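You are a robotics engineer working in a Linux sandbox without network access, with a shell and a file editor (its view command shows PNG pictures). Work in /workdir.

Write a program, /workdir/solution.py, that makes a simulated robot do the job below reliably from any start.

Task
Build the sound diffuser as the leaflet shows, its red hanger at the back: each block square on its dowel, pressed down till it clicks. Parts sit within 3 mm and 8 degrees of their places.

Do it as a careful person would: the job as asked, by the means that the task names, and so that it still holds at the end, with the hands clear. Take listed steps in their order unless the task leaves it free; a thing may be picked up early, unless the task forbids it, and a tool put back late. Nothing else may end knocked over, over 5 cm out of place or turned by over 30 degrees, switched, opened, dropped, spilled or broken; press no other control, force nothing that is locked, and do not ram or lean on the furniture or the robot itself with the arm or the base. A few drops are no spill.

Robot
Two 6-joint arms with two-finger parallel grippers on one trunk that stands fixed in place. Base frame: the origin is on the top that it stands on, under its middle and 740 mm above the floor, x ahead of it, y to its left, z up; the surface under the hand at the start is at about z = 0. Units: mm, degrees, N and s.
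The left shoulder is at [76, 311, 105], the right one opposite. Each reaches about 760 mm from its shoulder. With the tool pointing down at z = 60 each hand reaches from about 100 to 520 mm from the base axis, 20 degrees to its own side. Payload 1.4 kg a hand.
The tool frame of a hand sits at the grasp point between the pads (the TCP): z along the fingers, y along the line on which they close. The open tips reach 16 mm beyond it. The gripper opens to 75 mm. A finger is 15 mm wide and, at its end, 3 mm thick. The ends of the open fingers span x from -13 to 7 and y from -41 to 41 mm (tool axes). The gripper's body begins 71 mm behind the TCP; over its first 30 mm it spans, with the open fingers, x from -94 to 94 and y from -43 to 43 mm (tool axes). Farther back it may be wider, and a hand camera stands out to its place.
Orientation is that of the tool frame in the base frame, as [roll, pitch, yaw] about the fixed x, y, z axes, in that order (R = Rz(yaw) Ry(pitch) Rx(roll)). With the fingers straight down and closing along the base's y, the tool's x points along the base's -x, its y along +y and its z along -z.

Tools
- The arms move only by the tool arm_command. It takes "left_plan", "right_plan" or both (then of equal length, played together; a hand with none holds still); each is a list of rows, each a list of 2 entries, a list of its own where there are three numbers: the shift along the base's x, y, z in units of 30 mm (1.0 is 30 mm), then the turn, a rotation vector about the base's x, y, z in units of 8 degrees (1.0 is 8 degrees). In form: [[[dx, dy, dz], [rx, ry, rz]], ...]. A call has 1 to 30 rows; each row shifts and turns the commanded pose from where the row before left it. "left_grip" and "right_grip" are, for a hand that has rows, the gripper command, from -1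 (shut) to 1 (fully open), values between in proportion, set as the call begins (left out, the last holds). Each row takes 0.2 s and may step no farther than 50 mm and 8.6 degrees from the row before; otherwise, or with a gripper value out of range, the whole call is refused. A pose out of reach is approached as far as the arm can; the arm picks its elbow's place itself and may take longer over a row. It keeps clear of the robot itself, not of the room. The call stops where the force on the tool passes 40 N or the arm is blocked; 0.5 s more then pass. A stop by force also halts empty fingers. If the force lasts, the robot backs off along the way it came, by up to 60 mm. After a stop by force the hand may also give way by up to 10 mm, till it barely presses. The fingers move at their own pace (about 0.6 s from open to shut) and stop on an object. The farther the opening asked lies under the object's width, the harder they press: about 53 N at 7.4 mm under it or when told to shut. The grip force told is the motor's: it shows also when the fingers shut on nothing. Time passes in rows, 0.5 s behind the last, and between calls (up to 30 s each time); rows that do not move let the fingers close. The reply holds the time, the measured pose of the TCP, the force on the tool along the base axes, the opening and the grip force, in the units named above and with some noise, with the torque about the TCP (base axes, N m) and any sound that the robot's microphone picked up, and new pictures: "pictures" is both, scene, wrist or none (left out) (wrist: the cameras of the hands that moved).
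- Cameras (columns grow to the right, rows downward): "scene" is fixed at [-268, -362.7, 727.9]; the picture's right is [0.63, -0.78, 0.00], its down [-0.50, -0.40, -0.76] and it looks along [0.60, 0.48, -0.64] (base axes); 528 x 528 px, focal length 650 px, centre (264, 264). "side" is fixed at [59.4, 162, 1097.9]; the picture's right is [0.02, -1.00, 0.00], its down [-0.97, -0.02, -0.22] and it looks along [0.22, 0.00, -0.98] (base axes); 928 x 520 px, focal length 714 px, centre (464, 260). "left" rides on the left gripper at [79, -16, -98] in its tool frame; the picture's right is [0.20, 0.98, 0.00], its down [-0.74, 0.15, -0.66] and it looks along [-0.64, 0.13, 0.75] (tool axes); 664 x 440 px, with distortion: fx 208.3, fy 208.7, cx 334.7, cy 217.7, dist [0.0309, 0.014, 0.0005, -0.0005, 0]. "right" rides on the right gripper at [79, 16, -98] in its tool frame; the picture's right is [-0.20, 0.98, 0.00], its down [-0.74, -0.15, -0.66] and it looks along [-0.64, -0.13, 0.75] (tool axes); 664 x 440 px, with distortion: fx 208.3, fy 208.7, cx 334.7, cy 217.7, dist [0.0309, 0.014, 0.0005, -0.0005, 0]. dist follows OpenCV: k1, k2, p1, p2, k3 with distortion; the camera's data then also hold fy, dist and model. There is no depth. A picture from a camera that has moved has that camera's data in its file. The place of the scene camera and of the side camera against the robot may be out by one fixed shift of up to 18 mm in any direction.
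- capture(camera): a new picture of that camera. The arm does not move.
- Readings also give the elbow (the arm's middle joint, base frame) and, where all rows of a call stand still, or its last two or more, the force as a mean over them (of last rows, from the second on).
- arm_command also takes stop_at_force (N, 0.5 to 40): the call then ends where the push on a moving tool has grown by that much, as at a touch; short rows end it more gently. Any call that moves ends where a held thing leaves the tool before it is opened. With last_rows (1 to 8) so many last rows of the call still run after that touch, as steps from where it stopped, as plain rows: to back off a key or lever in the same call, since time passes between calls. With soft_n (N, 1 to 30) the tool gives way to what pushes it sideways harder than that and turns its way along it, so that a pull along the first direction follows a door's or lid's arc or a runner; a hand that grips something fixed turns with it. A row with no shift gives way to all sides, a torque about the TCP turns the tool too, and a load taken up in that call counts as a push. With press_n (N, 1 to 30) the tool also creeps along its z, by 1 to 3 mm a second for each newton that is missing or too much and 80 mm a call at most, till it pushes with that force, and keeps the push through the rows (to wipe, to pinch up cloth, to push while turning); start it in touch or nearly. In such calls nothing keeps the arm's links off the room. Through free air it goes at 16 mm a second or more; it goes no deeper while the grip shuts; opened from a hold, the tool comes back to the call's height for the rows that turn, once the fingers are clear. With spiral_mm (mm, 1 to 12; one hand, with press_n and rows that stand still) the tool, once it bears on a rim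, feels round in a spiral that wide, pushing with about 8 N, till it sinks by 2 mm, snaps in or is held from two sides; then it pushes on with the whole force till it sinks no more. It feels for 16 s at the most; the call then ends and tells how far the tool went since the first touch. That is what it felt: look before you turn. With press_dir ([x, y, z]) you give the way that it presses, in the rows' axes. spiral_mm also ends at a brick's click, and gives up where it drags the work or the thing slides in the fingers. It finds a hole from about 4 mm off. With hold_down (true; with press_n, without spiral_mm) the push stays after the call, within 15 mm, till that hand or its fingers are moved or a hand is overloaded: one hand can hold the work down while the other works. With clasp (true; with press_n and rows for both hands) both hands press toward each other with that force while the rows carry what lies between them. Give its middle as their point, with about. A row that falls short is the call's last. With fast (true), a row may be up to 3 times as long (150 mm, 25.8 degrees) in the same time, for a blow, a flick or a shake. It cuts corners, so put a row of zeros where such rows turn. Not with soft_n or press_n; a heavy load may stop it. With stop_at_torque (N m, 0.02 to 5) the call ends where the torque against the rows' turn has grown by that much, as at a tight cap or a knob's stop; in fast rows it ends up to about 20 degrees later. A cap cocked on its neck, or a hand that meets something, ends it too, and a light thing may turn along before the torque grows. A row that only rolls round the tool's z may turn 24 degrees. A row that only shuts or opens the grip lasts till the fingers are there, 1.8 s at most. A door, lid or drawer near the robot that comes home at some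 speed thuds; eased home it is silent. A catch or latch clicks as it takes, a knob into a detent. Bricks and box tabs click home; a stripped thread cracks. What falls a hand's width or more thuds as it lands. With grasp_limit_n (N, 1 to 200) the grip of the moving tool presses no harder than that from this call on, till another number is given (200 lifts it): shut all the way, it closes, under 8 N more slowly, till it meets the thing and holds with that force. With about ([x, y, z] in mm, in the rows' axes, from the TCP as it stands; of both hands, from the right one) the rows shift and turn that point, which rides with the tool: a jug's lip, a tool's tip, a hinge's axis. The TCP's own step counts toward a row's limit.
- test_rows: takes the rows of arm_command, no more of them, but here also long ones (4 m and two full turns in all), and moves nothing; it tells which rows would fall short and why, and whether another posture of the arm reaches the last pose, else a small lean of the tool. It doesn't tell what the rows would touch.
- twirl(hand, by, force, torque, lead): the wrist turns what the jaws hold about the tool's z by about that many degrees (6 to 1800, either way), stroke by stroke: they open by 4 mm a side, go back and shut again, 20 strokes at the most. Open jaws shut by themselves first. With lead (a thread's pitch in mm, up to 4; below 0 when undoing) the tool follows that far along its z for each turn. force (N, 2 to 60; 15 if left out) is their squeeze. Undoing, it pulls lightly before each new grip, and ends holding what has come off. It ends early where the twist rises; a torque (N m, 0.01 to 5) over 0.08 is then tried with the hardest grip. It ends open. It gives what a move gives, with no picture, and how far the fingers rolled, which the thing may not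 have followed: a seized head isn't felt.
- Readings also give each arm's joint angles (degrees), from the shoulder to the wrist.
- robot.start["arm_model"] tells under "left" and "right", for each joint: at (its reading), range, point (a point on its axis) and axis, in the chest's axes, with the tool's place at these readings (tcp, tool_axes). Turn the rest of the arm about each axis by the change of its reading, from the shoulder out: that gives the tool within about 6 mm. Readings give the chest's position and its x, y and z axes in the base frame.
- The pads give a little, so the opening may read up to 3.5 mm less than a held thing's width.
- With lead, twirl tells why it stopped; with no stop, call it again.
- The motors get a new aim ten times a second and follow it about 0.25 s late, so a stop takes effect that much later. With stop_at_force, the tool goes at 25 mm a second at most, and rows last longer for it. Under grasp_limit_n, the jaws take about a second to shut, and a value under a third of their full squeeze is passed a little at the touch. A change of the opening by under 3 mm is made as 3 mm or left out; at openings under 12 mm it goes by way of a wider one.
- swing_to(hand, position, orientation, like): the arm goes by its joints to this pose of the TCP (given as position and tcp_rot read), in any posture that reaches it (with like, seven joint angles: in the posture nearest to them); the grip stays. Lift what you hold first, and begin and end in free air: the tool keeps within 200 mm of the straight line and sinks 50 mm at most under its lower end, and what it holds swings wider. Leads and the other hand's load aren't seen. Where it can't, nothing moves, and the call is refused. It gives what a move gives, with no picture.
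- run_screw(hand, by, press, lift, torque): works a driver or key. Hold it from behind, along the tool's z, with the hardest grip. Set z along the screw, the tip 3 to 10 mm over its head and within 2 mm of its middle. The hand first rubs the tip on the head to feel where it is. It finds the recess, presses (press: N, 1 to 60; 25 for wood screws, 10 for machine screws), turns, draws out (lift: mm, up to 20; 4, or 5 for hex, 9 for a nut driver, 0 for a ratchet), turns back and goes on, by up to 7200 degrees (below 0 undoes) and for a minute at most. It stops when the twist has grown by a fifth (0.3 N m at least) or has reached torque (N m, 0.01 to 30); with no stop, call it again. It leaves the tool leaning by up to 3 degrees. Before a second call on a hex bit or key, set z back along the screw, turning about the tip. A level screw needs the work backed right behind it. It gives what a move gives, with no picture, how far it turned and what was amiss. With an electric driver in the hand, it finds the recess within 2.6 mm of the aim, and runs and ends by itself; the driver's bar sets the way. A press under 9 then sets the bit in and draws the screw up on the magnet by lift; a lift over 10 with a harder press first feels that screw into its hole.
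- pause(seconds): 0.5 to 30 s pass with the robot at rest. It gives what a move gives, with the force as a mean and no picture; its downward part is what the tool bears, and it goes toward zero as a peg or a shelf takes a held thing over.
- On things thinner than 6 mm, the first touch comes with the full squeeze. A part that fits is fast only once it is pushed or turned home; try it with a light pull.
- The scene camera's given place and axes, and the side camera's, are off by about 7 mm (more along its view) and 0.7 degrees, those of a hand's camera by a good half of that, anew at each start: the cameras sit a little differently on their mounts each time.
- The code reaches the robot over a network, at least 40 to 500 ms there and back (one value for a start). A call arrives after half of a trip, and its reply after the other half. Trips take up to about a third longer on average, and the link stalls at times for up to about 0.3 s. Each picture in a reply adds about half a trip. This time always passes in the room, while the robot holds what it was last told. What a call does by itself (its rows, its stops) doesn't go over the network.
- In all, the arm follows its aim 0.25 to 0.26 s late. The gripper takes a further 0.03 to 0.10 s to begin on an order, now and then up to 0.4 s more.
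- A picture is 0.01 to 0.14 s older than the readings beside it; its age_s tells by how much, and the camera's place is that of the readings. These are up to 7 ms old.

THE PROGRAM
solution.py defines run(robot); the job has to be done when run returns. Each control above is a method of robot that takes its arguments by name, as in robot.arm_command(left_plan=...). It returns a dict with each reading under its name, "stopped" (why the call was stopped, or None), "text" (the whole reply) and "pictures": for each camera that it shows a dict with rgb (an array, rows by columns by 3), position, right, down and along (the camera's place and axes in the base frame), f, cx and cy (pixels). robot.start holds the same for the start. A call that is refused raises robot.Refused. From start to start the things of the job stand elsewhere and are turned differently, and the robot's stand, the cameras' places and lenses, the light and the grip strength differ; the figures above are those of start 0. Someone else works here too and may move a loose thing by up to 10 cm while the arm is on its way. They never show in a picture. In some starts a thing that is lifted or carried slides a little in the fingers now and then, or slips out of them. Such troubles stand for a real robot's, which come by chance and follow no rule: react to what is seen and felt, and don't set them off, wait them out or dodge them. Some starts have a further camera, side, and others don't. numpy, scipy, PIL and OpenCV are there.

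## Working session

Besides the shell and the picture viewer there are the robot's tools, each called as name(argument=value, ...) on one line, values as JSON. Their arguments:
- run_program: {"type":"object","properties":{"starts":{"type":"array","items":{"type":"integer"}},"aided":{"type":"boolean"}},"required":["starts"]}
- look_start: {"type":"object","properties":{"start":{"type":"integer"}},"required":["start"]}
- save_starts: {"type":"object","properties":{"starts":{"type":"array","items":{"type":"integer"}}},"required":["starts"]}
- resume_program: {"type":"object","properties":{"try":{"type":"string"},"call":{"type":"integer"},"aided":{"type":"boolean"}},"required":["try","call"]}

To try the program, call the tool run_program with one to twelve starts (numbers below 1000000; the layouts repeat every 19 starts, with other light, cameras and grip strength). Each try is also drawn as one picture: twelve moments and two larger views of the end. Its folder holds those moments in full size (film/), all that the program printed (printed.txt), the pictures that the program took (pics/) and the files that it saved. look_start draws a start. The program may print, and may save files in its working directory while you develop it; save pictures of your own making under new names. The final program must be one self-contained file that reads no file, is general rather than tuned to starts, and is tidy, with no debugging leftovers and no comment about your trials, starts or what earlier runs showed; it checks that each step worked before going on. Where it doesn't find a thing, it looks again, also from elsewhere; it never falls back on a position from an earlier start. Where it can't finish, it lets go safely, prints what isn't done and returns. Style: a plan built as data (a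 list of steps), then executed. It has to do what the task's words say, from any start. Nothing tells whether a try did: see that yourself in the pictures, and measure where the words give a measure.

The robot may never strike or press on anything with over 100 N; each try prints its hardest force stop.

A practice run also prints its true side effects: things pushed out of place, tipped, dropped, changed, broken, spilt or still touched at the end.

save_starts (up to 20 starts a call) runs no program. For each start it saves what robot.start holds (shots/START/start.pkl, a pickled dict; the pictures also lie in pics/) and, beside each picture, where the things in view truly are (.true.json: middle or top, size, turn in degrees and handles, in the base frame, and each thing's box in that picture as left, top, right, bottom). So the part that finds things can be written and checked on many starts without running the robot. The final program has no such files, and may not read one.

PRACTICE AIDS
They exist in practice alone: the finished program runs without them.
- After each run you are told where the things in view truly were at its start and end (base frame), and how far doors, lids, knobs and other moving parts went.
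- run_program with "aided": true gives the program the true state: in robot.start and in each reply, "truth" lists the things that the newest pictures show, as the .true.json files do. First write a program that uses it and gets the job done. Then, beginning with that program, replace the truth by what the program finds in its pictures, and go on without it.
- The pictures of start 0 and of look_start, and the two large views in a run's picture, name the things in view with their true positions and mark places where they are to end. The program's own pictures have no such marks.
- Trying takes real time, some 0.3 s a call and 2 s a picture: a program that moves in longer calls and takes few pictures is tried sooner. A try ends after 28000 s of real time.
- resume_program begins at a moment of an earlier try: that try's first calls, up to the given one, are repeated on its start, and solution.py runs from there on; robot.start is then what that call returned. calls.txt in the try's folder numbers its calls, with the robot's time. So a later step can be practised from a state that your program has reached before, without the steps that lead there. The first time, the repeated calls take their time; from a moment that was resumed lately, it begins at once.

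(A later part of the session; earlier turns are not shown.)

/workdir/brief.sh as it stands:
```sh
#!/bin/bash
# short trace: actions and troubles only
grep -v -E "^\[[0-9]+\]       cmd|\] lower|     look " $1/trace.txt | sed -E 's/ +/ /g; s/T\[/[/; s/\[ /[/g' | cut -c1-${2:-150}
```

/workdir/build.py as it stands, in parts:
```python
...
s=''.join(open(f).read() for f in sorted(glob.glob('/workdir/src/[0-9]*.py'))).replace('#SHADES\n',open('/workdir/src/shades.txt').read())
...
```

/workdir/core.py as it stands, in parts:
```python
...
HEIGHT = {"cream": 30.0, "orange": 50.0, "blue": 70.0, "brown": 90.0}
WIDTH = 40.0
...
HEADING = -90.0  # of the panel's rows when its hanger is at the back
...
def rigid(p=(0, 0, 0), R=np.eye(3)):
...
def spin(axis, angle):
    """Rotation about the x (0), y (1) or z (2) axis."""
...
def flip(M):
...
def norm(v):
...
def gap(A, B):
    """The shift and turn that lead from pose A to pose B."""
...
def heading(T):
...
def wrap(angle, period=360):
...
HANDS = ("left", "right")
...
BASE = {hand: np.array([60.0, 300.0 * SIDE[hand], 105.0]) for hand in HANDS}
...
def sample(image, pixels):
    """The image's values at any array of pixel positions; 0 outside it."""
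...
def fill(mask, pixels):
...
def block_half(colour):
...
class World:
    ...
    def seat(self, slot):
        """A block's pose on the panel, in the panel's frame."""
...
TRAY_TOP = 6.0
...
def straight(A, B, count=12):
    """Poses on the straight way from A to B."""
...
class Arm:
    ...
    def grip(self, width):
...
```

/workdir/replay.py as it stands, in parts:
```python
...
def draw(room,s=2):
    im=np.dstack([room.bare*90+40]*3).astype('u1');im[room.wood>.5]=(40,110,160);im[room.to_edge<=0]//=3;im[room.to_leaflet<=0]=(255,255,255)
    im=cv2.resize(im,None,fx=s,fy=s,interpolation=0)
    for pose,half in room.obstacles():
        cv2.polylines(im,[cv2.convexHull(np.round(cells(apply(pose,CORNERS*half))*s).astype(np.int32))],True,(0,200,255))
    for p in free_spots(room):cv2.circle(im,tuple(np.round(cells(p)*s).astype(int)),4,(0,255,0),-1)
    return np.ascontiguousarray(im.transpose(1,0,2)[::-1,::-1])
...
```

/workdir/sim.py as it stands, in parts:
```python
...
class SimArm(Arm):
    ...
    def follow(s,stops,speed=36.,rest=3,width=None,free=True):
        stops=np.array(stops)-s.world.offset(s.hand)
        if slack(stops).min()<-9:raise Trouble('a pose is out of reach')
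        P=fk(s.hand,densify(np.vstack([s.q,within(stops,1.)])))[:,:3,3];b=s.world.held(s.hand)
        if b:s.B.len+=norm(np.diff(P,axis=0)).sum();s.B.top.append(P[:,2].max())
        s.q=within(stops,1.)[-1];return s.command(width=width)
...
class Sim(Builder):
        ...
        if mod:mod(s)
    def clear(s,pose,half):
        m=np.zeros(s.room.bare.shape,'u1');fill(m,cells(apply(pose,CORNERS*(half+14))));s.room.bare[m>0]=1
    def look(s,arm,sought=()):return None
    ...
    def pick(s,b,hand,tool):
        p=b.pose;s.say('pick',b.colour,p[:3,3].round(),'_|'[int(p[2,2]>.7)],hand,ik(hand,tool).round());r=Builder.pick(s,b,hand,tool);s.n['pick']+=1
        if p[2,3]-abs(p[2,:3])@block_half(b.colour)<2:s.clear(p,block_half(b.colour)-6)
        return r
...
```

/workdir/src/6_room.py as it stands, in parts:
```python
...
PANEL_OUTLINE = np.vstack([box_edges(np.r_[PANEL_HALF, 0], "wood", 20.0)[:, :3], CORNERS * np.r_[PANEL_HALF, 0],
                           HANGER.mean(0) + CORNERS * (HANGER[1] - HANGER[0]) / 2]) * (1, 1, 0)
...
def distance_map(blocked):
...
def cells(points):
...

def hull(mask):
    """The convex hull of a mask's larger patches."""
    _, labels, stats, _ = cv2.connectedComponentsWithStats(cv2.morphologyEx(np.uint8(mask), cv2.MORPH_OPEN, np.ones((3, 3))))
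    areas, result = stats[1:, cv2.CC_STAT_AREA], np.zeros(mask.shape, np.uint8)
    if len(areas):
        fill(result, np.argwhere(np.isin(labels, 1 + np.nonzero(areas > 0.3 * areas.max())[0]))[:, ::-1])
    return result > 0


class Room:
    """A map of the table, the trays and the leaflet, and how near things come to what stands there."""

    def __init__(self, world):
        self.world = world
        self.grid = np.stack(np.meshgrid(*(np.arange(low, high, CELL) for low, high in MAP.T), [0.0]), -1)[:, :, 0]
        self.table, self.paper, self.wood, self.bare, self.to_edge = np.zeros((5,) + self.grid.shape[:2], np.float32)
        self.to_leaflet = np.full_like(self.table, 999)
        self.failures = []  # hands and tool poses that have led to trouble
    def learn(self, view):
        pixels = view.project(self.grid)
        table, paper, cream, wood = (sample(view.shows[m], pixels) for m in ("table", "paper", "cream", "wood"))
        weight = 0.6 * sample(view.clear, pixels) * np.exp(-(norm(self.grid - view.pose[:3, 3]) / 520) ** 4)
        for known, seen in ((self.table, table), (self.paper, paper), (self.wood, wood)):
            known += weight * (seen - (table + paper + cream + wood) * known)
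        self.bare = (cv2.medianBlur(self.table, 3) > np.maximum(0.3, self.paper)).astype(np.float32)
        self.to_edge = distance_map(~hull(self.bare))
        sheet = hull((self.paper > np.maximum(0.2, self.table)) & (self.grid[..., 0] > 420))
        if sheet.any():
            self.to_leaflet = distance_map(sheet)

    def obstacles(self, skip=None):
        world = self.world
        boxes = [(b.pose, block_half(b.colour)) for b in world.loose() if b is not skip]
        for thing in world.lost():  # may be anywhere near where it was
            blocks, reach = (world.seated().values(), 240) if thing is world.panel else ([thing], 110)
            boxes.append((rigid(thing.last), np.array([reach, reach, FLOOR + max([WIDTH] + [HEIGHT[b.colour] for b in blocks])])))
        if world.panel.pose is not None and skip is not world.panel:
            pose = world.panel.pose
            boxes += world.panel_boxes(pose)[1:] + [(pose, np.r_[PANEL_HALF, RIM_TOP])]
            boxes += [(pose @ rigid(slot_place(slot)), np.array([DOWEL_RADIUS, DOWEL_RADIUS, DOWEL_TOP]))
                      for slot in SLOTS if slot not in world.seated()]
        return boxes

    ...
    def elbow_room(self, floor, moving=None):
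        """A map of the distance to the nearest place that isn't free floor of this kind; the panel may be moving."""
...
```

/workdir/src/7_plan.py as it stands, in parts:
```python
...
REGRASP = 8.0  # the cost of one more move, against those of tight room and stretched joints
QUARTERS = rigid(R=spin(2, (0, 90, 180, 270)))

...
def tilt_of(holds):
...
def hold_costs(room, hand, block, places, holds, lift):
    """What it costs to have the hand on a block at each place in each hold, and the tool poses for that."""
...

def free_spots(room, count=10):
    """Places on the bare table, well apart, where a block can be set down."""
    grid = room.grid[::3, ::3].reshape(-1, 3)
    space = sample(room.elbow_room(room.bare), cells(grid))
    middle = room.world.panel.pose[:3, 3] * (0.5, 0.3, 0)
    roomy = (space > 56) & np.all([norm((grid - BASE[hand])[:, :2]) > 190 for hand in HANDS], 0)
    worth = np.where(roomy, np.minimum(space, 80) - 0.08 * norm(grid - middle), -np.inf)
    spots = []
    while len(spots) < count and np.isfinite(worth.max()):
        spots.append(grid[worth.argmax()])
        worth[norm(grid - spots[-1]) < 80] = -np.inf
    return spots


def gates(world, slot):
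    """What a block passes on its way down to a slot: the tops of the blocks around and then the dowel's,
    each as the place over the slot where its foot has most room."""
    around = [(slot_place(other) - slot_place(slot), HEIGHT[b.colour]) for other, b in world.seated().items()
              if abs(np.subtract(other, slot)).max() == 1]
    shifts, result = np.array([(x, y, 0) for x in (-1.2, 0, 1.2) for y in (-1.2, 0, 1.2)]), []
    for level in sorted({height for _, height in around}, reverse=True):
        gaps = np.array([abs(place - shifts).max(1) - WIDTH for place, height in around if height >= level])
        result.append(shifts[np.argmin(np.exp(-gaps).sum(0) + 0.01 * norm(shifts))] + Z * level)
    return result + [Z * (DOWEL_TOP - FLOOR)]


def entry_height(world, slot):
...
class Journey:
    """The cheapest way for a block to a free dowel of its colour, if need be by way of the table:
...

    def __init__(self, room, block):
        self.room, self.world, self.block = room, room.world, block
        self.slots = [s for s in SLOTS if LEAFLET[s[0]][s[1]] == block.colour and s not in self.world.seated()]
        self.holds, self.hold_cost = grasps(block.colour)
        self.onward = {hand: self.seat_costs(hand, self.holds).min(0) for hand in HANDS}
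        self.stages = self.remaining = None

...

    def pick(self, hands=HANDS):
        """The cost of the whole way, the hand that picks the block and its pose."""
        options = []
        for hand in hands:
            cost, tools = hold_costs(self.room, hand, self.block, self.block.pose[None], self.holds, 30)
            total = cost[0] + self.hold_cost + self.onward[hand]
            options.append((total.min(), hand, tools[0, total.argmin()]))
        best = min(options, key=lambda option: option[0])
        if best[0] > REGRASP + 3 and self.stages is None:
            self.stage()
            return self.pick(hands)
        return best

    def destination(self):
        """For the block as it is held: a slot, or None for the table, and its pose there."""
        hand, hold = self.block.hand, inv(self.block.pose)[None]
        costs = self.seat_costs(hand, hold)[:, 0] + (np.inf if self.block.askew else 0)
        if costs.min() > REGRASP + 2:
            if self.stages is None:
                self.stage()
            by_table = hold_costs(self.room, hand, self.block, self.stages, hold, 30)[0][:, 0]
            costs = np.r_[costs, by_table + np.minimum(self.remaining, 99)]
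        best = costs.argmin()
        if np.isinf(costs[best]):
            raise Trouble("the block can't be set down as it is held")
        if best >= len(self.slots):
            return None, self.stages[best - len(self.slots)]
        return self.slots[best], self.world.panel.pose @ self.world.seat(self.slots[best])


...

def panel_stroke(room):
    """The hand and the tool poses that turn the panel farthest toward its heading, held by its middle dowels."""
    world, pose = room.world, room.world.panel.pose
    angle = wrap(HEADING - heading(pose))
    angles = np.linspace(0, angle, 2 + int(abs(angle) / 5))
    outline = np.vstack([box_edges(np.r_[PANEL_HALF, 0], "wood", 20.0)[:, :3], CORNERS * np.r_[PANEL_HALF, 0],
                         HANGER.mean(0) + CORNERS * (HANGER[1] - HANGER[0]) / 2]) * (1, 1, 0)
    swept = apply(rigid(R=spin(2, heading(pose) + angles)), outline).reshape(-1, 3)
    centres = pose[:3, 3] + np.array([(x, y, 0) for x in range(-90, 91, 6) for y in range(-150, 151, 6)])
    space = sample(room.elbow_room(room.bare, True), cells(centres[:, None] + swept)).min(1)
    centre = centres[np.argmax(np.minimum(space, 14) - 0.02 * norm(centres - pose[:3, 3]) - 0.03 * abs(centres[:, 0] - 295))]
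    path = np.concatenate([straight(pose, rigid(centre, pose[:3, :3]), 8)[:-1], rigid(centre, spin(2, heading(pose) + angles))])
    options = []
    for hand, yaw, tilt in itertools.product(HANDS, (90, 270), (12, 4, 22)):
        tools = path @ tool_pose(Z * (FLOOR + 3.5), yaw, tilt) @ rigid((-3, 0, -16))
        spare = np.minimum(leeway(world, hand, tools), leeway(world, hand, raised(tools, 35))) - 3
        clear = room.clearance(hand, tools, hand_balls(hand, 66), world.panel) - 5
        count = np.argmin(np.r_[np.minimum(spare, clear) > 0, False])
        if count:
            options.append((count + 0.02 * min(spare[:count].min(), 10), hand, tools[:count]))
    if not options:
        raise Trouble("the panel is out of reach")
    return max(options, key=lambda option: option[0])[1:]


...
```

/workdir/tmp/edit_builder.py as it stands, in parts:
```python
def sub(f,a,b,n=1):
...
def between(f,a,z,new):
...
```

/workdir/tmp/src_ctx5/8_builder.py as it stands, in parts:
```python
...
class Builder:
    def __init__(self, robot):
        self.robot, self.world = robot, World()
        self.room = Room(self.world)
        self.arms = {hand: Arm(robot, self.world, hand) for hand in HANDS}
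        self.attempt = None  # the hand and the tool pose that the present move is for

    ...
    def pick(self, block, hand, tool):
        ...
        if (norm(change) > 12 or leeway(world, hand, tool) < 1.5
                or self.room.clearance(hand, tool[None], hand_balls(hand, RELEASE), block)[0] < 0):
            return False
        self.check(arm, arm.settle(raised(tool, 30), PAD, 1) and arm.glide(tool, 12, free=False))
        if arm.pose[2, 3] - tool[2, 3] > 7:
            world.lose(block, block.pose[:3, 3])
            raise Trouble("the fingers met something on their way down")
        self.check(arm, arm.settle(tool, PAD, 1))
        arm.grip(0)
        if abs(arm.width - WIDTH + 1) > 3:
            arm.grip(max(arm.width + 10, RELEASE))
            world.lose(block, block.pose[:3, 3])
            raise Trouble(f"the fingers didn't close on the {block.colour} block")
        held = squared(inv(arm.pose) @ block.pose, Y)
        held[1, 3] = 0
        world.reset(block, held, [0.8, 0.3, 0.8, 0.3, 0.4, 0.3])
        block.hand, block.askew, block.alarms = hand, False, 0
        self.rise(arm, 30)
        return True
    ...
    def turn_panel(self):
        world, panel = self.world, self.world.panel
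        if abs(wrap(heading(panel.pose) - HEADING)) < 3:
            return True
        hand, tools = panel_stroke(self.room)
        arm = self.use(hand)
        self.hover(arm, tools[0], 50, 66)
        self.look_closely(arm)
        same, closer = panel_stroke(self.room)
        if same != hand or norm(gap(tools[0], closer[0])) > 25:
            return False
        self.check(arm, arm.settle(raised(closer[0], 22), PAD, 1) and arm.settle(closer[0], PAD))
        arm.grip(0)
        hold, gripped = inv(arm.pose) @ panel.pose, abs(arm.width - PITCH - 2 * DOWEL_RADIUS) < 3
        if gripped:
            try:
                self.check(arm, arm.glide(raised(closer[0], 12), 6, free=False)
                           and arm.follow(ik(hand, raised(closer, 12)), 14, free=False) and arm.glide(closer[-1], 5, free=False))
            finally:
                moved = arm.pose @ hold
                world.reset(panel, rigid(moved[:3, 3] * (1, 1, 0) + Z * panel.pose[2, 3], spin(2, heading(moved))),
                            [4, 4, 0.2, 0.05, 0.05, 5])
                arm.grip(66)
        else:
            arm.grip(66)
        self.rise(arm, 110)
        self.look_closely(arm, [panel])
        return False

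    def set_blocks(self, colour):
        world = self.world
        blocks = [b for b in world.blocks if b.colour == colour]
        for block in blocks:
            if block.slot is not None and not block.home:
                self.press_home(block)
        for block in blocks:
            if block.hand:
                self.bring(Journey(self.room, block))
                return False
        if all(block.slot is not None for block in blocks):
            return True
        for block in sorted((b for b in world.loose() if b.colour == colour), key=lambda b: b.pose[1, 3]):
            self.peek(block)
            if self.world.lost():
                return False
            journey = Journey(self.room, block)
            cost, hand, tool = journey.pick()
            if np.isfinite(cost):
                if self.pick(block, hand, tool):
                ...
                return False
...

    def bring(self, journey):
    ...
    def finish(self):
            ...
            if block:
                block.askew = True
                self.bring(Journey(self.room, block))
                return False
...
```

View /workdir/tmp/a.png

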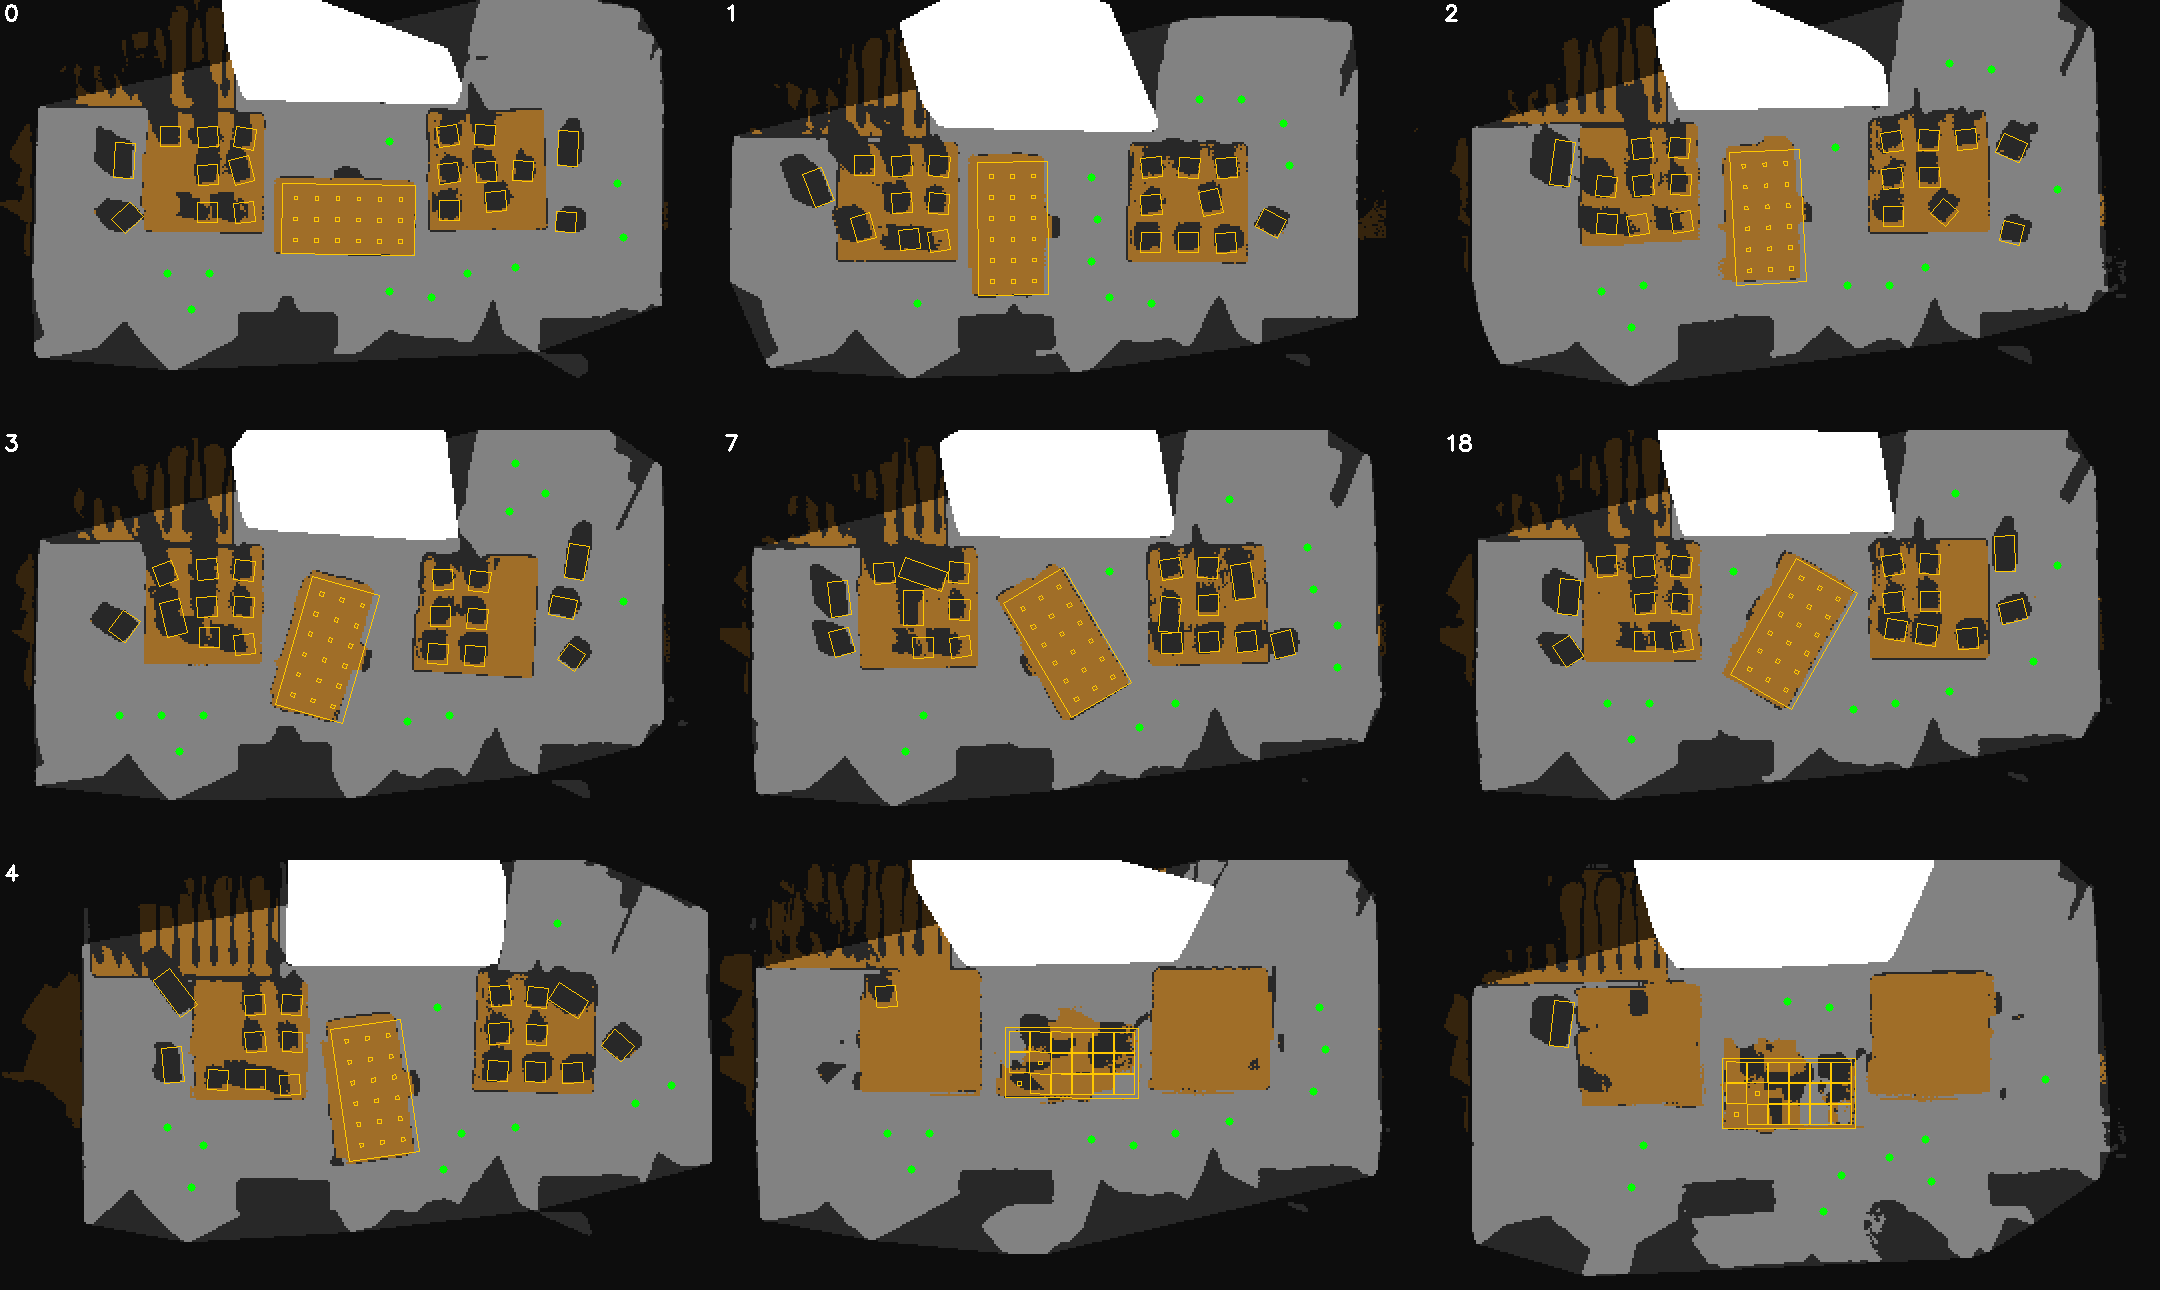

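```bash
cd /workdir; cat > tmp/e1.py <<'E'
exec(open('/workdir/tmp/edit_builder.py').read())
f='src/6_room.py'
between(f,'def hull(mask):','class Room:','''def patches(mask):
    """A mask's larger patches."""
    _, labels, stats, _ = cv2.connectedComponentsWithStats(cv2.morphologyEx(np.uint8(mask), cv2.MORPH_OPEN, np.ones((3, 3))))
    areas = stats[1:, cv2.CC_STAT_AREA]
    return np.isin(labels, 1 + np.nonzero(areas > 0.3 * areas.max(initial=0))[0])


''')
between(f,'        self.to_edge = distance_map(~hull','    def obstacles(','''        top = patches(self.bare)
        self.to_edge = distance_map(~(np.maximum.accumulate(top) & np.maximum.accumulate(top[::-1])[::-1]))
        sheet = np.uint8(patches((self.paper > np.maximum(0.2, self.table)) & (self.grid[..., 0] > 420)))
        if sheet.any():
            fill(sheet, np.argwhere(sheet)[:, ::-1])
            self.to_leaflet = distance_map(sheet > 0)

    def trays(self):
        return (cv2.medianBlur(self.wood, 3) > 0.6) & (self.to_edge > 0)

''')
f='src/7_plan.py'
between(f,'def free_spots(','def gates(','''def free_spots(room, near, count=12):
    """Places on the table and the trays, well apart, where a block can be set down on its way from near to the panel."""
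    grid = room.grid[::3, ::3].reshape(-1, 3)
    table, tray = (sample(room.elbow_room(floor), cells(grid)) for floor in (room.bare, room.trays()))
    grid, space = grid + np.outer(tray > table, Z * TRAY_TOP), np.maximum(table, tray)
    reach = np.array([norm((grid - BASE[hand])[:, :2]) for hand in HANDS])
    roomy = (space > 54) & (grid[:, 0] > 130) & (reach.min(0) > 190) & (reach.min(0) < 450)
    worth = np.minimum(space, 75) + 0.3 * np.minimum(sample(room.to_edge, cells(grid)), 120) - 0.04 * detour(room, near, grid)
    worth, spots = np.where(roomy, worth, -np.inf), []
    while len(spots) < count and np.isfinite(worth.max()):
        spots.append(grid[worth.argmax()])
        worth[norm(grid - spots[-1]) < 75] = -np.inf
    return np.reshape(spots, (-1, 3))


def detour(room, start, points):
    return norm((points - start)[:, :2]) + norm((points - room.world.panel.pose[:3, 3])[:, :2])


''')
between(f,'        self.onward = {hand: self.seat_costs(hand, self.holds)','    def pick(self, hands','''        costs = np.array([self.seat_costs(hand, self.holds) for hand in HANDS])
        least = np.minimum((costs + self.hold_cost).min((0, 2)), 15)
        self.delay = 1.3 * (least.max() - least)  # the hardest slots come first, while there is most room
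        self.onward = dict(zip(HANDS, (costs + self.delay[:, None]).min(1)))
        self.stages = self.remaining = None

    def seat_costs(self, hand, holds):
        tilt = tilt_of(holds) * np.sign(-holds[:, 2, 0])
        awkward = np.where((tilt > -12) & (tilt < 42), 0.003 * (tilt - 17) ** 2, np.inf)
        return awkward + np.array([hold_costs(self.room, hand, self.block, (self.world.panel.pose @ self.world.seat(slot))[None],
                                              holds, entry_height(self.world, slot) + 20)[0][0] for slot in self.slots])

    def stage(self):
        """Works out what remains to be done from each way of resting on a free spot."""
        height, here = HEIGHT[self.block.colour], self.origin
        rests = np.concatenate([rigid(Z * height / 2, spin(2, np.arange(0, 90, 22.5))),
                                rigid(Z * WIDTH / 2, spin(2, np.arange(0, 360, 22.5)) @ spin(1, 90))])
        self.stages = (rigid(free_spots(self.room, here)[:, None]) @ rests).reshape(-1, 4, 4)
        effort = REGRASP + 0.004 * detour(self.room, here, self.stages[:, :3, 3])
        costs = {hand: hold_costs(self.room, hand, self.block, self.stages, self.holds, 30)[0] for hand in HANDS}
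        for _ in range(3):
            self.remaining = effort + np.min([(costs[h] + self.hold_cost + self.onward[h]).min(1) for h in HANDS], 0)
            for hand in HANDS:
                by_table = np.min(costs[hand] + self.remaining[:, None], 0, initial=np.inf)
                self.onward[hand] = np.minimum(self.onward[hand], by_table)

''')
sub(f,'''    def __init__(self, room, block):
        self.room, self.world, self.block = room, room.world, block
''','''    def __init__(self, room, block, origin):
        self.room, self.world, self.block, self.origin = room, room.world, block, origin
''')
sub(f,'costs = self.seat_costs(hand, hold)[:, 0] + (np.inf','costs = self.seat_costs(hand, hold)[:, 0] + self.delay + (np.inf')
between(f,'def panel_stroke(room):','    options = []\n    for hand, yaw, tilt','''def panel_path(room):
    """The panel's way: to where it has room to turn, round to its heading, and on to where the hands reach it well."""
    pose = room.world.panel.pose
    angle = wrap(HEADING - heading(pose))
    turns = spin(2, heading(pose) + np.linspace(0, angle, 2 + int(abs(angle) / 5)))
    centres = pose[:3, 3] + np.array([(x, y, 0) for x in range(-120, 121, 6) for y in range(-150, 151, 6)])
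    swept = cells(centres[:, None, None] + PANEL_OUTLINE @ flip(turns))
    space = np.minimum(sample(room.elbow_room(room.bare, moving=True), swept).min(2), 16)
    leaflet = np.minimum(sample(room.to_leaflet, swept).min(2), 32)
    goal = centres[np.argmax(space[:, -1] + 0.5 * leaflet[:, -1] - 0.1 * abs(centres[:, 0] - PANEL_AHEAD) - 0.03 * centres[:, 1])]
    pivot = centres[np.argmax(space.min(1) + 0.3 * leaflet.min(1) - 0.02 * (norm(centres - pose[:3, 3]) + 2 * norm(centres - goal)))]
    return np.concatenate([straight(pose, rigid(pivot, turns[0]), 4), rigid(pivot, turns[1:]),
                           straight(rigid(pivot, turns[-1]), rigid(goal, turns[-1]), 4)[1:]])


def panel_stroke(room):
    """The hand and the tool poses that take the panel farthest along its way, held by its middle dowels."""
    world, path = room.world, panel_path(room)
''')
sub(f,'QUARTERS =','PANEL_AHEAD = 335.0  # so far ahead, the hands have room over all of its dowels\nQUARTERS =')
f='src/8_builder.py'
sub(f,'''        if abs(wrap(heading(panel.pose) - HEADING)) < 3:
            return True
''','''        left = gap(panel.pose, panel_path(self.room)[-1])
        if norm(left[3:]) < 3 and (norm(left[:3]) < 20 or self.strokes >= 3):
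            return True
''')
sub(f,'''        arm.grip(0)
        hold, gripped =''','''        arm.grip(0)
        self.strokes += 1
        hold, gripped =''')
sub(f,"        self.attempt = None  # the hand","        self.strokes = 0  # how often the panel has been taken hold of\n        self.attempt = None  # the hand")
sub(f,'''            if block.hand:
                self.bring(Journey(self.room, block))''','''            if block.hand:
                self.bring(Journey(self.room, block, self.arms[block.hand].pose[:3, 3]))''')
sub(f,'journey = Journey(self.room, block)','journey = Journey(self.room, block, block.pose[:3, 3])')
sub(f,'''                block.askew = True
                self.bring(Journey(self.room, block))''','''                block.askew = True
                self.bring(Journey(self.room, block, arm.pose[:3, 3]))''')
sub('replay.py','for p in free_spots(room):','for p in free_spots(room,room.world.panel.pose[:3,3]):')
sub('sim.py','''        if p[2,3]-abs(p[2,:3])@block_half(b.colour)<2:s.clear(p,block_half(b.colour)-6)''','''        s.clear(p,block_half(b.colour)-6,p[2,3]-abs(p[2,:3])@block_half(b.colour)>3)''')
sub('sim.py','''    def clear(s,pose,half):''','''    def clear(s,pose,half,tray=False):''')
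sub('sim.py',"s.room.bare[m>0]=1","(s.room.wood if tray else s.room.bare)[m>0]=1")
E
python3 tmp/e1.py; rm -f tmp/first*.pkl tmp/room_*.pkl; bash dev.sh; export OMP_NUM_THREADS=1; python3 sim.py 0 1 2 3 > tmp/o1.txt & python3 sim.py 4 7 18 > tmp/o2.txt; wait; cat tmp/o1.txt tmp/o2.txt
```

```text
start 0 ok 18 {'turn': 1, 'pick': 25, 'put': 7} carry m 12.7 top [182. 296.] panel [333. 177.] -90 t 62
start 1 ok 18 {'turn': 1, 'pick': 25, 'put': 7} carry m 13.2 top [185. 298.] panel [321. 215.] -90 t 49
start 2 ok 18 {'turn': 1, 'pick': 22, 'put': 4} carry m 11.3 top [183. 344.] panel [320. 175.] -90 t 30
start 3 ok 18 {'turn': 1, 'pick': 25, 'put': 7} carry m 12.1 top [187. 339.] panel [333. 200.] -90 t 46
start 4 ok 18 {'turn': 2, 'pick': 24, 'put': 6} carry m 11.9 top [181. 263.] panel [336.  87.] -90 t 53
start 7 ok 18 {'turn': 2, 'pick': 31, 'put': 13} carry m 15.5 top [178. 251.] panel [293. 172.] -90 t 85
start 18 ok 18 {'turn': 1, 'pick': 24, 'put': 6} carry m 11.3 top [171. 255.] panel [335. 171.] -90 t 44
```

```bash
cd /workdir; export OMP_NUM_THREADS=1; sed -i "s/if b:s.B.len+=/if b and P[:,2].max()>215:s.B.say('      high',P[:,2].max().round(),P[0].round(),P[-1].round())\n        if b:s.B.len+=/" sim.py; python3 sim.py -v 7 > tmp/o1.txt & python3 sim.py -v 3 > tmp/o2.txt; wait; cat tmp/o1.txt tmp/o2.txt | sed -E 's/ +/ /g; s/\. / /g; s/\.\]/]/g' | awk '/pick/{printf "\n"} {printf "%s",$0}'
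```

```text
 pick cream [ 296 -174 21] | right [ 28 0 34 50 13 -66] insert (0, 5)
 pick cream [294 -99 21] | left [-60 41 -21 57 -7 28] insert (1, 4)
 pick cream [293 -25 21] | left [-59 23 7 47 22 -56] insert (0, 1)
 pick cream [285 398 21] | left [23 -3 37 46 -3 15] insert (1, 2)
 pick cream [284 473 21] | left [38 1 33 43 -9 35] insert (2, 1)
 pick orange [ 290 -247 22] _ right [14 6 28 55 -1 1] put [ 400 -296 20] _ [-10 15 10 66 3 83]
 pick orange [ 400 -296 20] _ right [-24 35 7 66 36 60] put [172 -20 25] | [ 47 -14 47 29 46 -51]
 pick orange [369 -98 32] | right [ 37 12 20 37 -15 33] insert (2, 5)
 pick orange [172 -20 25] | left [-71 13 19 43 1 -3] insert (2, 3)
 pick orange [360 400 31] | left [21 -1 35 32 -9 20] insert (0, 3)
 pick orange [294 635 18] _ left [ 51 40 -18 67 0 36] put [160 472 20] _ [ 46 -17 41 64 -0 86]
 pick orange [160 472 20] _ left [18 4 48 56 31 58] put [148 580 25] | [ 50 -20 52 22 46 -52]
 pick orange [148 580 25] | left [ 72 4 29 45 10 -39] insert (1, 0)
 pick blue [ 416 -167 25] _ right [ 24 3 36 17 -10 14] put [172 -20 20] _ [ 53 -10 39 40 32 -51]
 pick blue [349 -21 26] _ right [ 44 29 -3 55 -12 47] put [ 388 -296 20] _ [ -2 12 13 66 -12 91]
 pick blue [ 388 -296 20] _ right [-24 31 10 65 31 61] put [148 100 35] | [ 58 14 16 40 55 -63]
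 pick blue [172 -20 20] _ left [-72 -7 48 15 2 -4] high 217.0 [153 -2 62] [437 94 101] put [436 88 35] | [ -7 26 13 41 -55 -106]
 pick blue [436 88 35] | left [-31 28 -6 51 10 -29] insert (2, 2)
 pick blue [148 100 35] | left [-65 -10 38 53 3 -20] insert (1, 3)
 pick blue [363 492 26] _ left [34 14 18 45 -8 33] put [160 472 20] _ [ 64 -16 40 65 -15 82]
 pick blue [160 472 20] _ left [27 12 35 63 22 45] put [160 580 35] | [ 45 -19 51 22 52 -55]
 pick blue [160 580 35] | left [ 70 4 25 50 10 -41] insert (0, 4)
 pick blue [382 641 18] _ left [ 57 23 16 18 -32 40] put [160 472 35] | [ 8 -16 55 63 43 65]
 pick blue [160 472 35] | left [ 60 -19 44 53 -9 37] insert (0, 0)
 pick brown [444 -97 51] | right [ 22 28 -10 59 27 -62] insert (2, 4) high 244.0 [ 442 -114 113] [260 94 188]
 pick brown [441 -23 52] | right [ 39 28 -9 44 -15 26] insert (1, 5) high 229.0 [439 -39 111] [300 51 208]
 pick brown [433 401 51] | left [16 16 5 50 -7 19] insert (1, 1) high 242.0 [436 391 115] [294 224 190]
 pick brown [431 472 25] _ left [ 22 25 3 52 11 -48] put [160 472 20] _ [ 67 -16 39 66 -15 85]
 pick brown [160 472 20] _ left [25 14 34 64 22 44] put [160 580 45] | [ 45 -21 47 27 52 -55]
 pick brown [432 550 50] | left [ 34 36 -27 67 -7 29] insert (2, 0) high 251.0 [440 542 120] [262 267 216] high 216.0 [262 267 216] [254 268 197]
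 pick brown [160 580 45] | left [ 68 -1 24 53 14 -43] insert (0, 2) high 231.0 [172 581 114] [335 181 216] high 216.0 [335 181 216] [335 181 198]
start 7 ok 18 {'turn': 2, 'pick': 31, 'put': 13} carry m 15.5 top [178 251] panel [293 172] -90 t 80
 pick cream [ 264 -264 15] | right [ 7 -18 51 43 14 -47] insert (0, 5)
 pick cream [266 -72 22] | left [-61 33 -10 58 13 -58] insert (1, 4)
 pick cream [271 3 21] | left [-53 23 7 54 8 -48] insert (0, 1)
 pick cream [290 391 21] | left [21 -2 36 46 -3 14] insert (1, 2)
 pick cream [304 460 21] | left [ 35 -0 35 38 -12 34] insert (2, 1)
 pick orange [ 364 -247 20] _ right [ 18 16 18 56 -0 -61] put [ 244 -248 20] _ [ 0 -19 42 66 1 91]
 pick orange [ 244 -248 20] _ right [-29 7 49 56 34 54] put [184 112 25] | [ 62 11 23 18 37 -38]
 pick orange [341 -76 31] | right [ 43 11 21 40 -18 43] insert (2, 5)
 pick orange [184 112 25] | left [-56 -12 44 43 -3 11] insert (2, 3)
 pick orange [365 390 31] | left [16 11 17 52 -3 19] insert (1, 0)
 pick orange [327 630 20] _ left [ 71 49 -18 72 -38 -68] put [172 568 25] | [ 47 -15 46 31 46 -57]
 pick orange [172 568 25] | left [ 67 4 29 46 11 -44] insert (0, 3)
 pick blue [ 455 -275 20] _ right [ 4 21 10 39 -5 13] put [ 244 -248 20] _ [ 20 -18 40 66 -19 88]
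 pick blue [ 244 -248 20] _ right [-20 15 36 65 25 42] put [184 112 35] | [ 67 0 36 -0 19 -14]
 pick blue [346 -2 41] | left [-48 26 -4 55 15 -48] insert (2, 2)
 pick blue [184 112 35] | left [-58 -8 36 54 -5 31] insert (1, 3)
 pick blue [365 464 41] | left [28 13 13 50 -6 24] insert (0, 4) high 216.0 [364 465 95] [375 139 171]
 pick blue [343 532 26] _ left [39 19 12 46 -6 25] put [172 460 20] _ [ 54 -16 39 69 -13 97]
 pick blue [172 460 20] _ left [16 3 46 57 26 57] put [184 148 35] | [ -9 -39 58 56 -57 70]
 pick blue [184 148 35] | left [-50 -19 45 53 -9 39] insert (0, 0)
 pick brown [416 -81 51] | right [ 26 21 -1 52 24 -53] insert (2, 4) high 240.0 [418 -83 117] [293 136 193]
 pick brown [420 -6 51] | right [ 45 25 -4 41 -23 36] insert (1, 5) high 233.0 [417 -4 116] [335 93 213]
 pick brown [439 390 51] | left [ 11 23 -5 66 19 -72] insert (0, 2)
 pick brown [440 464 51] | left [ 26 14 10 38 -11 20] insert (1, 1) high 239.0 [437 464 114] [331 263 211]
 pick brown [432 548 51] | left [35 21 2 39 -8 14] insert (2, 0) high 339.0 [429 547 114] [289 305 210]
start 3 ok 18 {'turn': 1, 'pick': 25, 'put': 7} carry m 12.1 top [187 339] panel [333 200] -90 t 54
```

```bash
cd /workdir; ./brief.sh runs/015_start0 140 | awk 'NR<70'; grep -h "left the\|no longer\|leaves" runs/015_start0/trace.txt | head -3
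```

```text
[36] find <16>
[36] pick cream#1|[274.3 -253.4 15. ]s6.0 right [273.6 -253.3 31.1]t10y-3
[38] SAY set_blocks: something isn't where it was
[38] recover
[40] regain
[40] search ([275.1 -253.2 0. ]) (0 -60 60 -100 100 30) 2
[44] find ( )
[44] pick cream#1|[217. -304.3 15.2]s5.2 right [216.9 -305.9 31.1]t15y84
[53] insert cream#1(hand)[3.8 0. 15.3]s6.0 (0 5)
[55] SLID [-2.2 0. -1.8 0. 0.7 -0. ]
[56] !! insert -> False
[56] put_down cream#1(hand)[1.6 0. 13.6]s6.0 [180. -56. 15.]t-180y-158
[63] pick cream#8|[316. -113.1 21.2]s6.0 right [314.3 -113.1 37.1]t15y4
[70] insert cream#8(hand)[2.8 0. 17. ]s6.0 (0 5)
[86] pick cream#1|[178.7 -57.4 15. ]s6.0 left [178.1 -55.9 30.9]t15y-67
[94] insert cream#1(hand)[2.9 0. 16. ]s6.0 (1 4)
[111] pick cream#13|[298.6 -20.3 21.5]s6.0 left [297.8 -20.2 37.5]t10y1
[118] insert cream#13(hand)[2.5 0. 16.7]s6.0 (1 2)
[133] pick cream#10|[293.3 390.3 21.6]s6.0 left [292.6 390.2 37.6]t10y6
[140] insert cream#10(hand)[2.9 0. 16.4]s6.0 (0 1)
[158] pick cream#5|[294.2 464.9 21.5]s6.0 left [292.5 464.9 37.4]t15y-1
[165] insert cream#5(hand)[3.2 0. 15.8]s6.0 (2 1)
[180] pick orange#6|[377. -167.3 31.2]s6.0 right [376.8 -169.7 46. ]t20y88
[188] insert orange#6(hand)[3.2 0. 15. ]s6.0 (2 5)
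[189] SAY set_blocks: the right arm was stopped: stopped in row 7 (right hand): the held thing left the tool; the commanded pose is now the 
[189] recover
[190] regain
[190] search ([348.1 -76.6 0. ]) (0 -60 60 -100 100 30) 2
[194] find ( )
[194] pick orange#6|[379.6 -145.7 30.9]s0.0 right [379.4 -149.7 45.1]t30y88
[202] insert orange#6(hand)[3.5 0. 14.4]s1.2 (2 5)
[221] !! lower -> False
[238] pick orange#17|[375.3 -92.8 31.1]s6.0 right [371.9 -92.8 45.6]t25y1
[247] insert orange#17(hand)[4. 0. 13.9]s6.0 (2 3)
[273] pick orange#15_[378.3 396. 26.2]s6.0 left [356.5 390.2 36.6]t46y14
[282] put_down orange#15(hand)[-8.4 0. 23.6]s6.0 [252. -320. 20.]t90y90
[291] pick orange#15_[250.6 -322.7 20. ]s6.0 right [250.6 -334.9 30.1]t-40y-90
[301] put_down orange#15(hand)[2.5 0. 15.4]s6.0 [156. -20. 25.]t-180y-158
[303] SAY set_blocks: the right arm was stopped: stopped in row 13 (right hand): the held thing left the tool; the commanded pose is now the
[303] recover
[304] regain
[304] search ([161.6 -23.9 0. ]) (0 -60 60 -100 100 30) 2
[310] find ( )
[313] pick orange#15_[142.4 -139.8 21.4]s3.8 right [143.3 -141.7 35. ]t-10y110
[320] put_down orange#15(hand)[-4.6 0. 12.8]s3.8 [252. -296. 20.]t90y-90
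[328] pick orange#15_[249.7 -296.2 20. ]s5.7 left [249.7 -278.8 30.6]t45y-90
[339] put_down orange#15(hand)[1.6 0. 22.9]s6.0 [96. 496. 25.]t-180y-135
[347] pick orange#15|[94.3 496.6 25. ]s6.0 left [95.4 495.4 39.9]t15y134
[357] insert orange#15(hand)[0.3 0. 12.6]s6.0 (0 3)
[358] SAY set_blocks: the left arm was stopped: stopped in row 22 (left hand): the held thing left the tool; the commanded pose is now the m
[358] recover
[359] regain
[359] search ([329.2 307.1 0. ]) (0 -60 60 -100 100 30) 2
[363] find ( )
[367] pick orange#15_[320.3 341. 28.2]s0.7 left [312.2 349.4 38.8]t-37y127
[370] SAY set_blocks: the orange block doesn't rest as it seemed to
[370] recover
[372] regain
[372] search ([320.4 340.8 0. ]) (0 -60 60 -100 100 30) 2
[376] find ( )
[380] pick orange#15_[322.3 340.9 26.2]s0.6 left [309.3 353.7 33.9]t52y-47
[382] SAY set_blocks: the orange block doesn't rest as it seemed to
[382] recover
[384] regain
[384] search ([322.3 341. 0. ]) (0 -60 60 -100 100 30) 2
[388] find ( )
[392] pick orange#15_[322.5 341.2 24.7]s0.6 left [309.7 353.7 35.4]t-38y134
[401] put_down orange#15(hand)[7.7 0. 19. ]s0.6 [180. -104. 25.]t-180y180
[409] pick orange#15|[180.8 -105.9 25. ]s0.6 left [180.8 -104.3 39.9]t15y-90
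[189]       cmd travel  F [-1.2 -0.1 -0.7] w 0.0 thud stopped in row 7 (right hand): the held thing left the tool; the commanded pose is now the measured one
[189]   SAY set_blocks: the right arm was stopped: stopped in row 7 (right hand): the held thing left the tool; the commanded pose is now the measured one
[303]       cmd travel  F [1.3 0.5 0.9] w 0.0 thud stopped in row 13 (right hand): the held thing left the tool; the commanded pose is now the measured one
```

```bash
cd /workdir; ./brief.sh runs/015_start7 130 | awk -F'[][]' '$2>=495' | awk '!/recover|regain/' | head -50; for s in 0 2 3 7 18; do grep -A3 "\] insert" runs/015_start$s/trace.txt | grep -o "wood:[0-9]*/[0-9.]*" | awk -F'[:/]' '{printf "%s ", $3}'; echo; done
```

```text
[497] pick blue#4_[155.7 -0.5 20. ]s6.0 left [147.4 19.1 30.6]t45y-67
[500] SAY set_blocks: something isn't where it was
[502] search ([275.7 194.3 -0. ]) (0 -60 60 -100 100 30) 2
[506] find ( )
[506] pick blue#4_[158.8 -2.2 20.1]s6.0 left [150.7 17.6 30.7]t45y-67
[508] SAY set_blocks: something isn't where it was
[510] search ([277. 194.9 0. ]) (0 -60 60 -100 100 30) 2
[514] find ( )
[514] pick blue#4_[159.3 -2.7 20.1]s6.0 left [151.4 16.4 31.4]t40y-67
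[521] put_down blue#4(hand)[-8.9 0. 23.4]s6.0 [432. 112. 35.]t-180y180
[529] pick blue#4|[432.7 111.7 35. ]s6.0 left [430.3 111.7 59.7]t20y0
[538] insert blue#4(hand)[7.6 0. 25.2]s6.0 (0 4)
[560] pick blue#14|[147.3 472.4 35. ]s6.0 left [143.2 472.3 59.1]t30y1
[568] insert blue#14(hand)[8.3 0. 24.3]s5.5 (1 3)
[602] pick blue#9_[361.5 494.7 25.7]s6.0 left [344.7 494.5 39.3]t16y0
[610] put_down blue#9(hand)[-11.5 0. 17.9]s6.0 [156. -8. 20.]t90y113
[619] pick blue#9_[155.5 -7. 20. ]s6.0 right [163.4 -26.1 31.4]t40y112
[628] put_down blue#9(hand)[-7.9 0. 21.9]s6.0 [168. -128. 35.]t-180y180
[629] SAY set_blocks: the right arm was stopped: out of reach
[630] put_down blue#9(hand)[-7.9 0. 21.9]s6.0 [168. -104. 35.]t-180y-158
[630] SAY set_blocks: there is no clear way
[631] put_down blue#9(hand)[-7.9 0. 21.9]s6.0 [168. -104. 35.]t-180y-135
[631] SAY set_blocks: there is no clear way
[632] put_down blue#9(hand)[-7.9 0. 21.9]s6.0 [156. -8. 35.]t-180y-113
[632] SAY set_blocks: there is no clear way
[633] put_down blue#9(hand)[-7.9 0. 21.9]s6.0 [120. 64. 35.]t-180y-135
[633] SAY set_blocks: there is no clear way
[634] put_down blue#9(hand)[-7.9 0. 21.9]s6.0 [156. -8. 35.]t-180y-135
[634] SAY set_blocks: there is no clear way
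[635] put_down blue#9(hand)[-7.9 0. 21.9]s6.0 [168. -104. 35.]t-180y-113
[635] SAY set_blocks: there is no clear way
[636] put_down blue#9(hand)[-7.9 0. 21.9]s6.0 [168. -104. 35.]t-180y-158
[636] SAY set_blocks: there is no clear way
[637] put_down blue#9(hand)[-7.9 0. 21.9]s6.0 [96. -68. 35.]t-180y-135
[637] SAY set_blocks: there is no clear way
[638] put_down blue#9(hand)[-7.9 0. 21.9]s6.0 [168. -104. 35.]t-180y-135
[638] SAY set_blocks: there is no clear way
[639] put_down blue#9(hand)[-7.9 0. 21.9]s6.0 [156. -8. 35.]t-180y-113
[639] SAY set_blocks: there is no clear way
[641] put_down blue#9(hand)[-7.9 0. 21.9]s6.0 [96. -68. 35.]t-180y-113
[641] SAY set_blocks: there is no clear way
[641] SAY Not done: setting the blue blocks; setting the brown blocks; looking the work over
[641] put_down blue#9(hand)[-7.9 0. 21.9]s6.0 [96. -68. 35.]t-180y-113
[641] SAY finish: there is no clear way
[642] put_down blue#9(hand)[-7.9 0. 21.9]s6.0 [336. -332. 35.]t-180y-158
[642] SAY finish: there is no clear way
[643] put_down blue#9(hand)[-7.9 0. 21.9]s6.0 [336. -332. 35.]t-180y-135
[643] SAY finish: there is no clear way
[645] put_down blue#9(hand)[-7.9 0. 21.9]s6.0 [336. -332. 35.]t-180y-113
[645] SAY finish: there is no clear way
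0.97 0.95 0.96 0.94 0.86 0.82 0.74 0.83 0.73 0.68 0.81 
0.96 0.86 0.85 0.89 0.89 0.81 0.81 0.87 0.83 0.75 0.87 0.87 0.94 0.90 0.78 0.86 0.73 0.81 0.87 0.87 0.76 0.77 0.83 0.78 0.83 0.84 0.85 
0.83 0.86 0.90 0.91 0.95 0.92 0.87 0.76 0.77 0.67 0.74 0.77 0.74 0.85 0.83 0.93 0.91 
0.82 0.90 0.80 0.86 0.79 0.95 0.79 0.71 0.49 0.85 0.79 0.75 0.79 0.82 0.73 0.81 
0.81 0.97 0.95 0.77 0.76 0.85 0.81 0.88 0.85 0.74 0.73 0.85 0.91 0.93 0.91 0.71 0.77 0.84 0.84 0.92 0.91 0.82 0.81 0.79 0.82 0.84 0.82 0.81 0.83 0.83 
```

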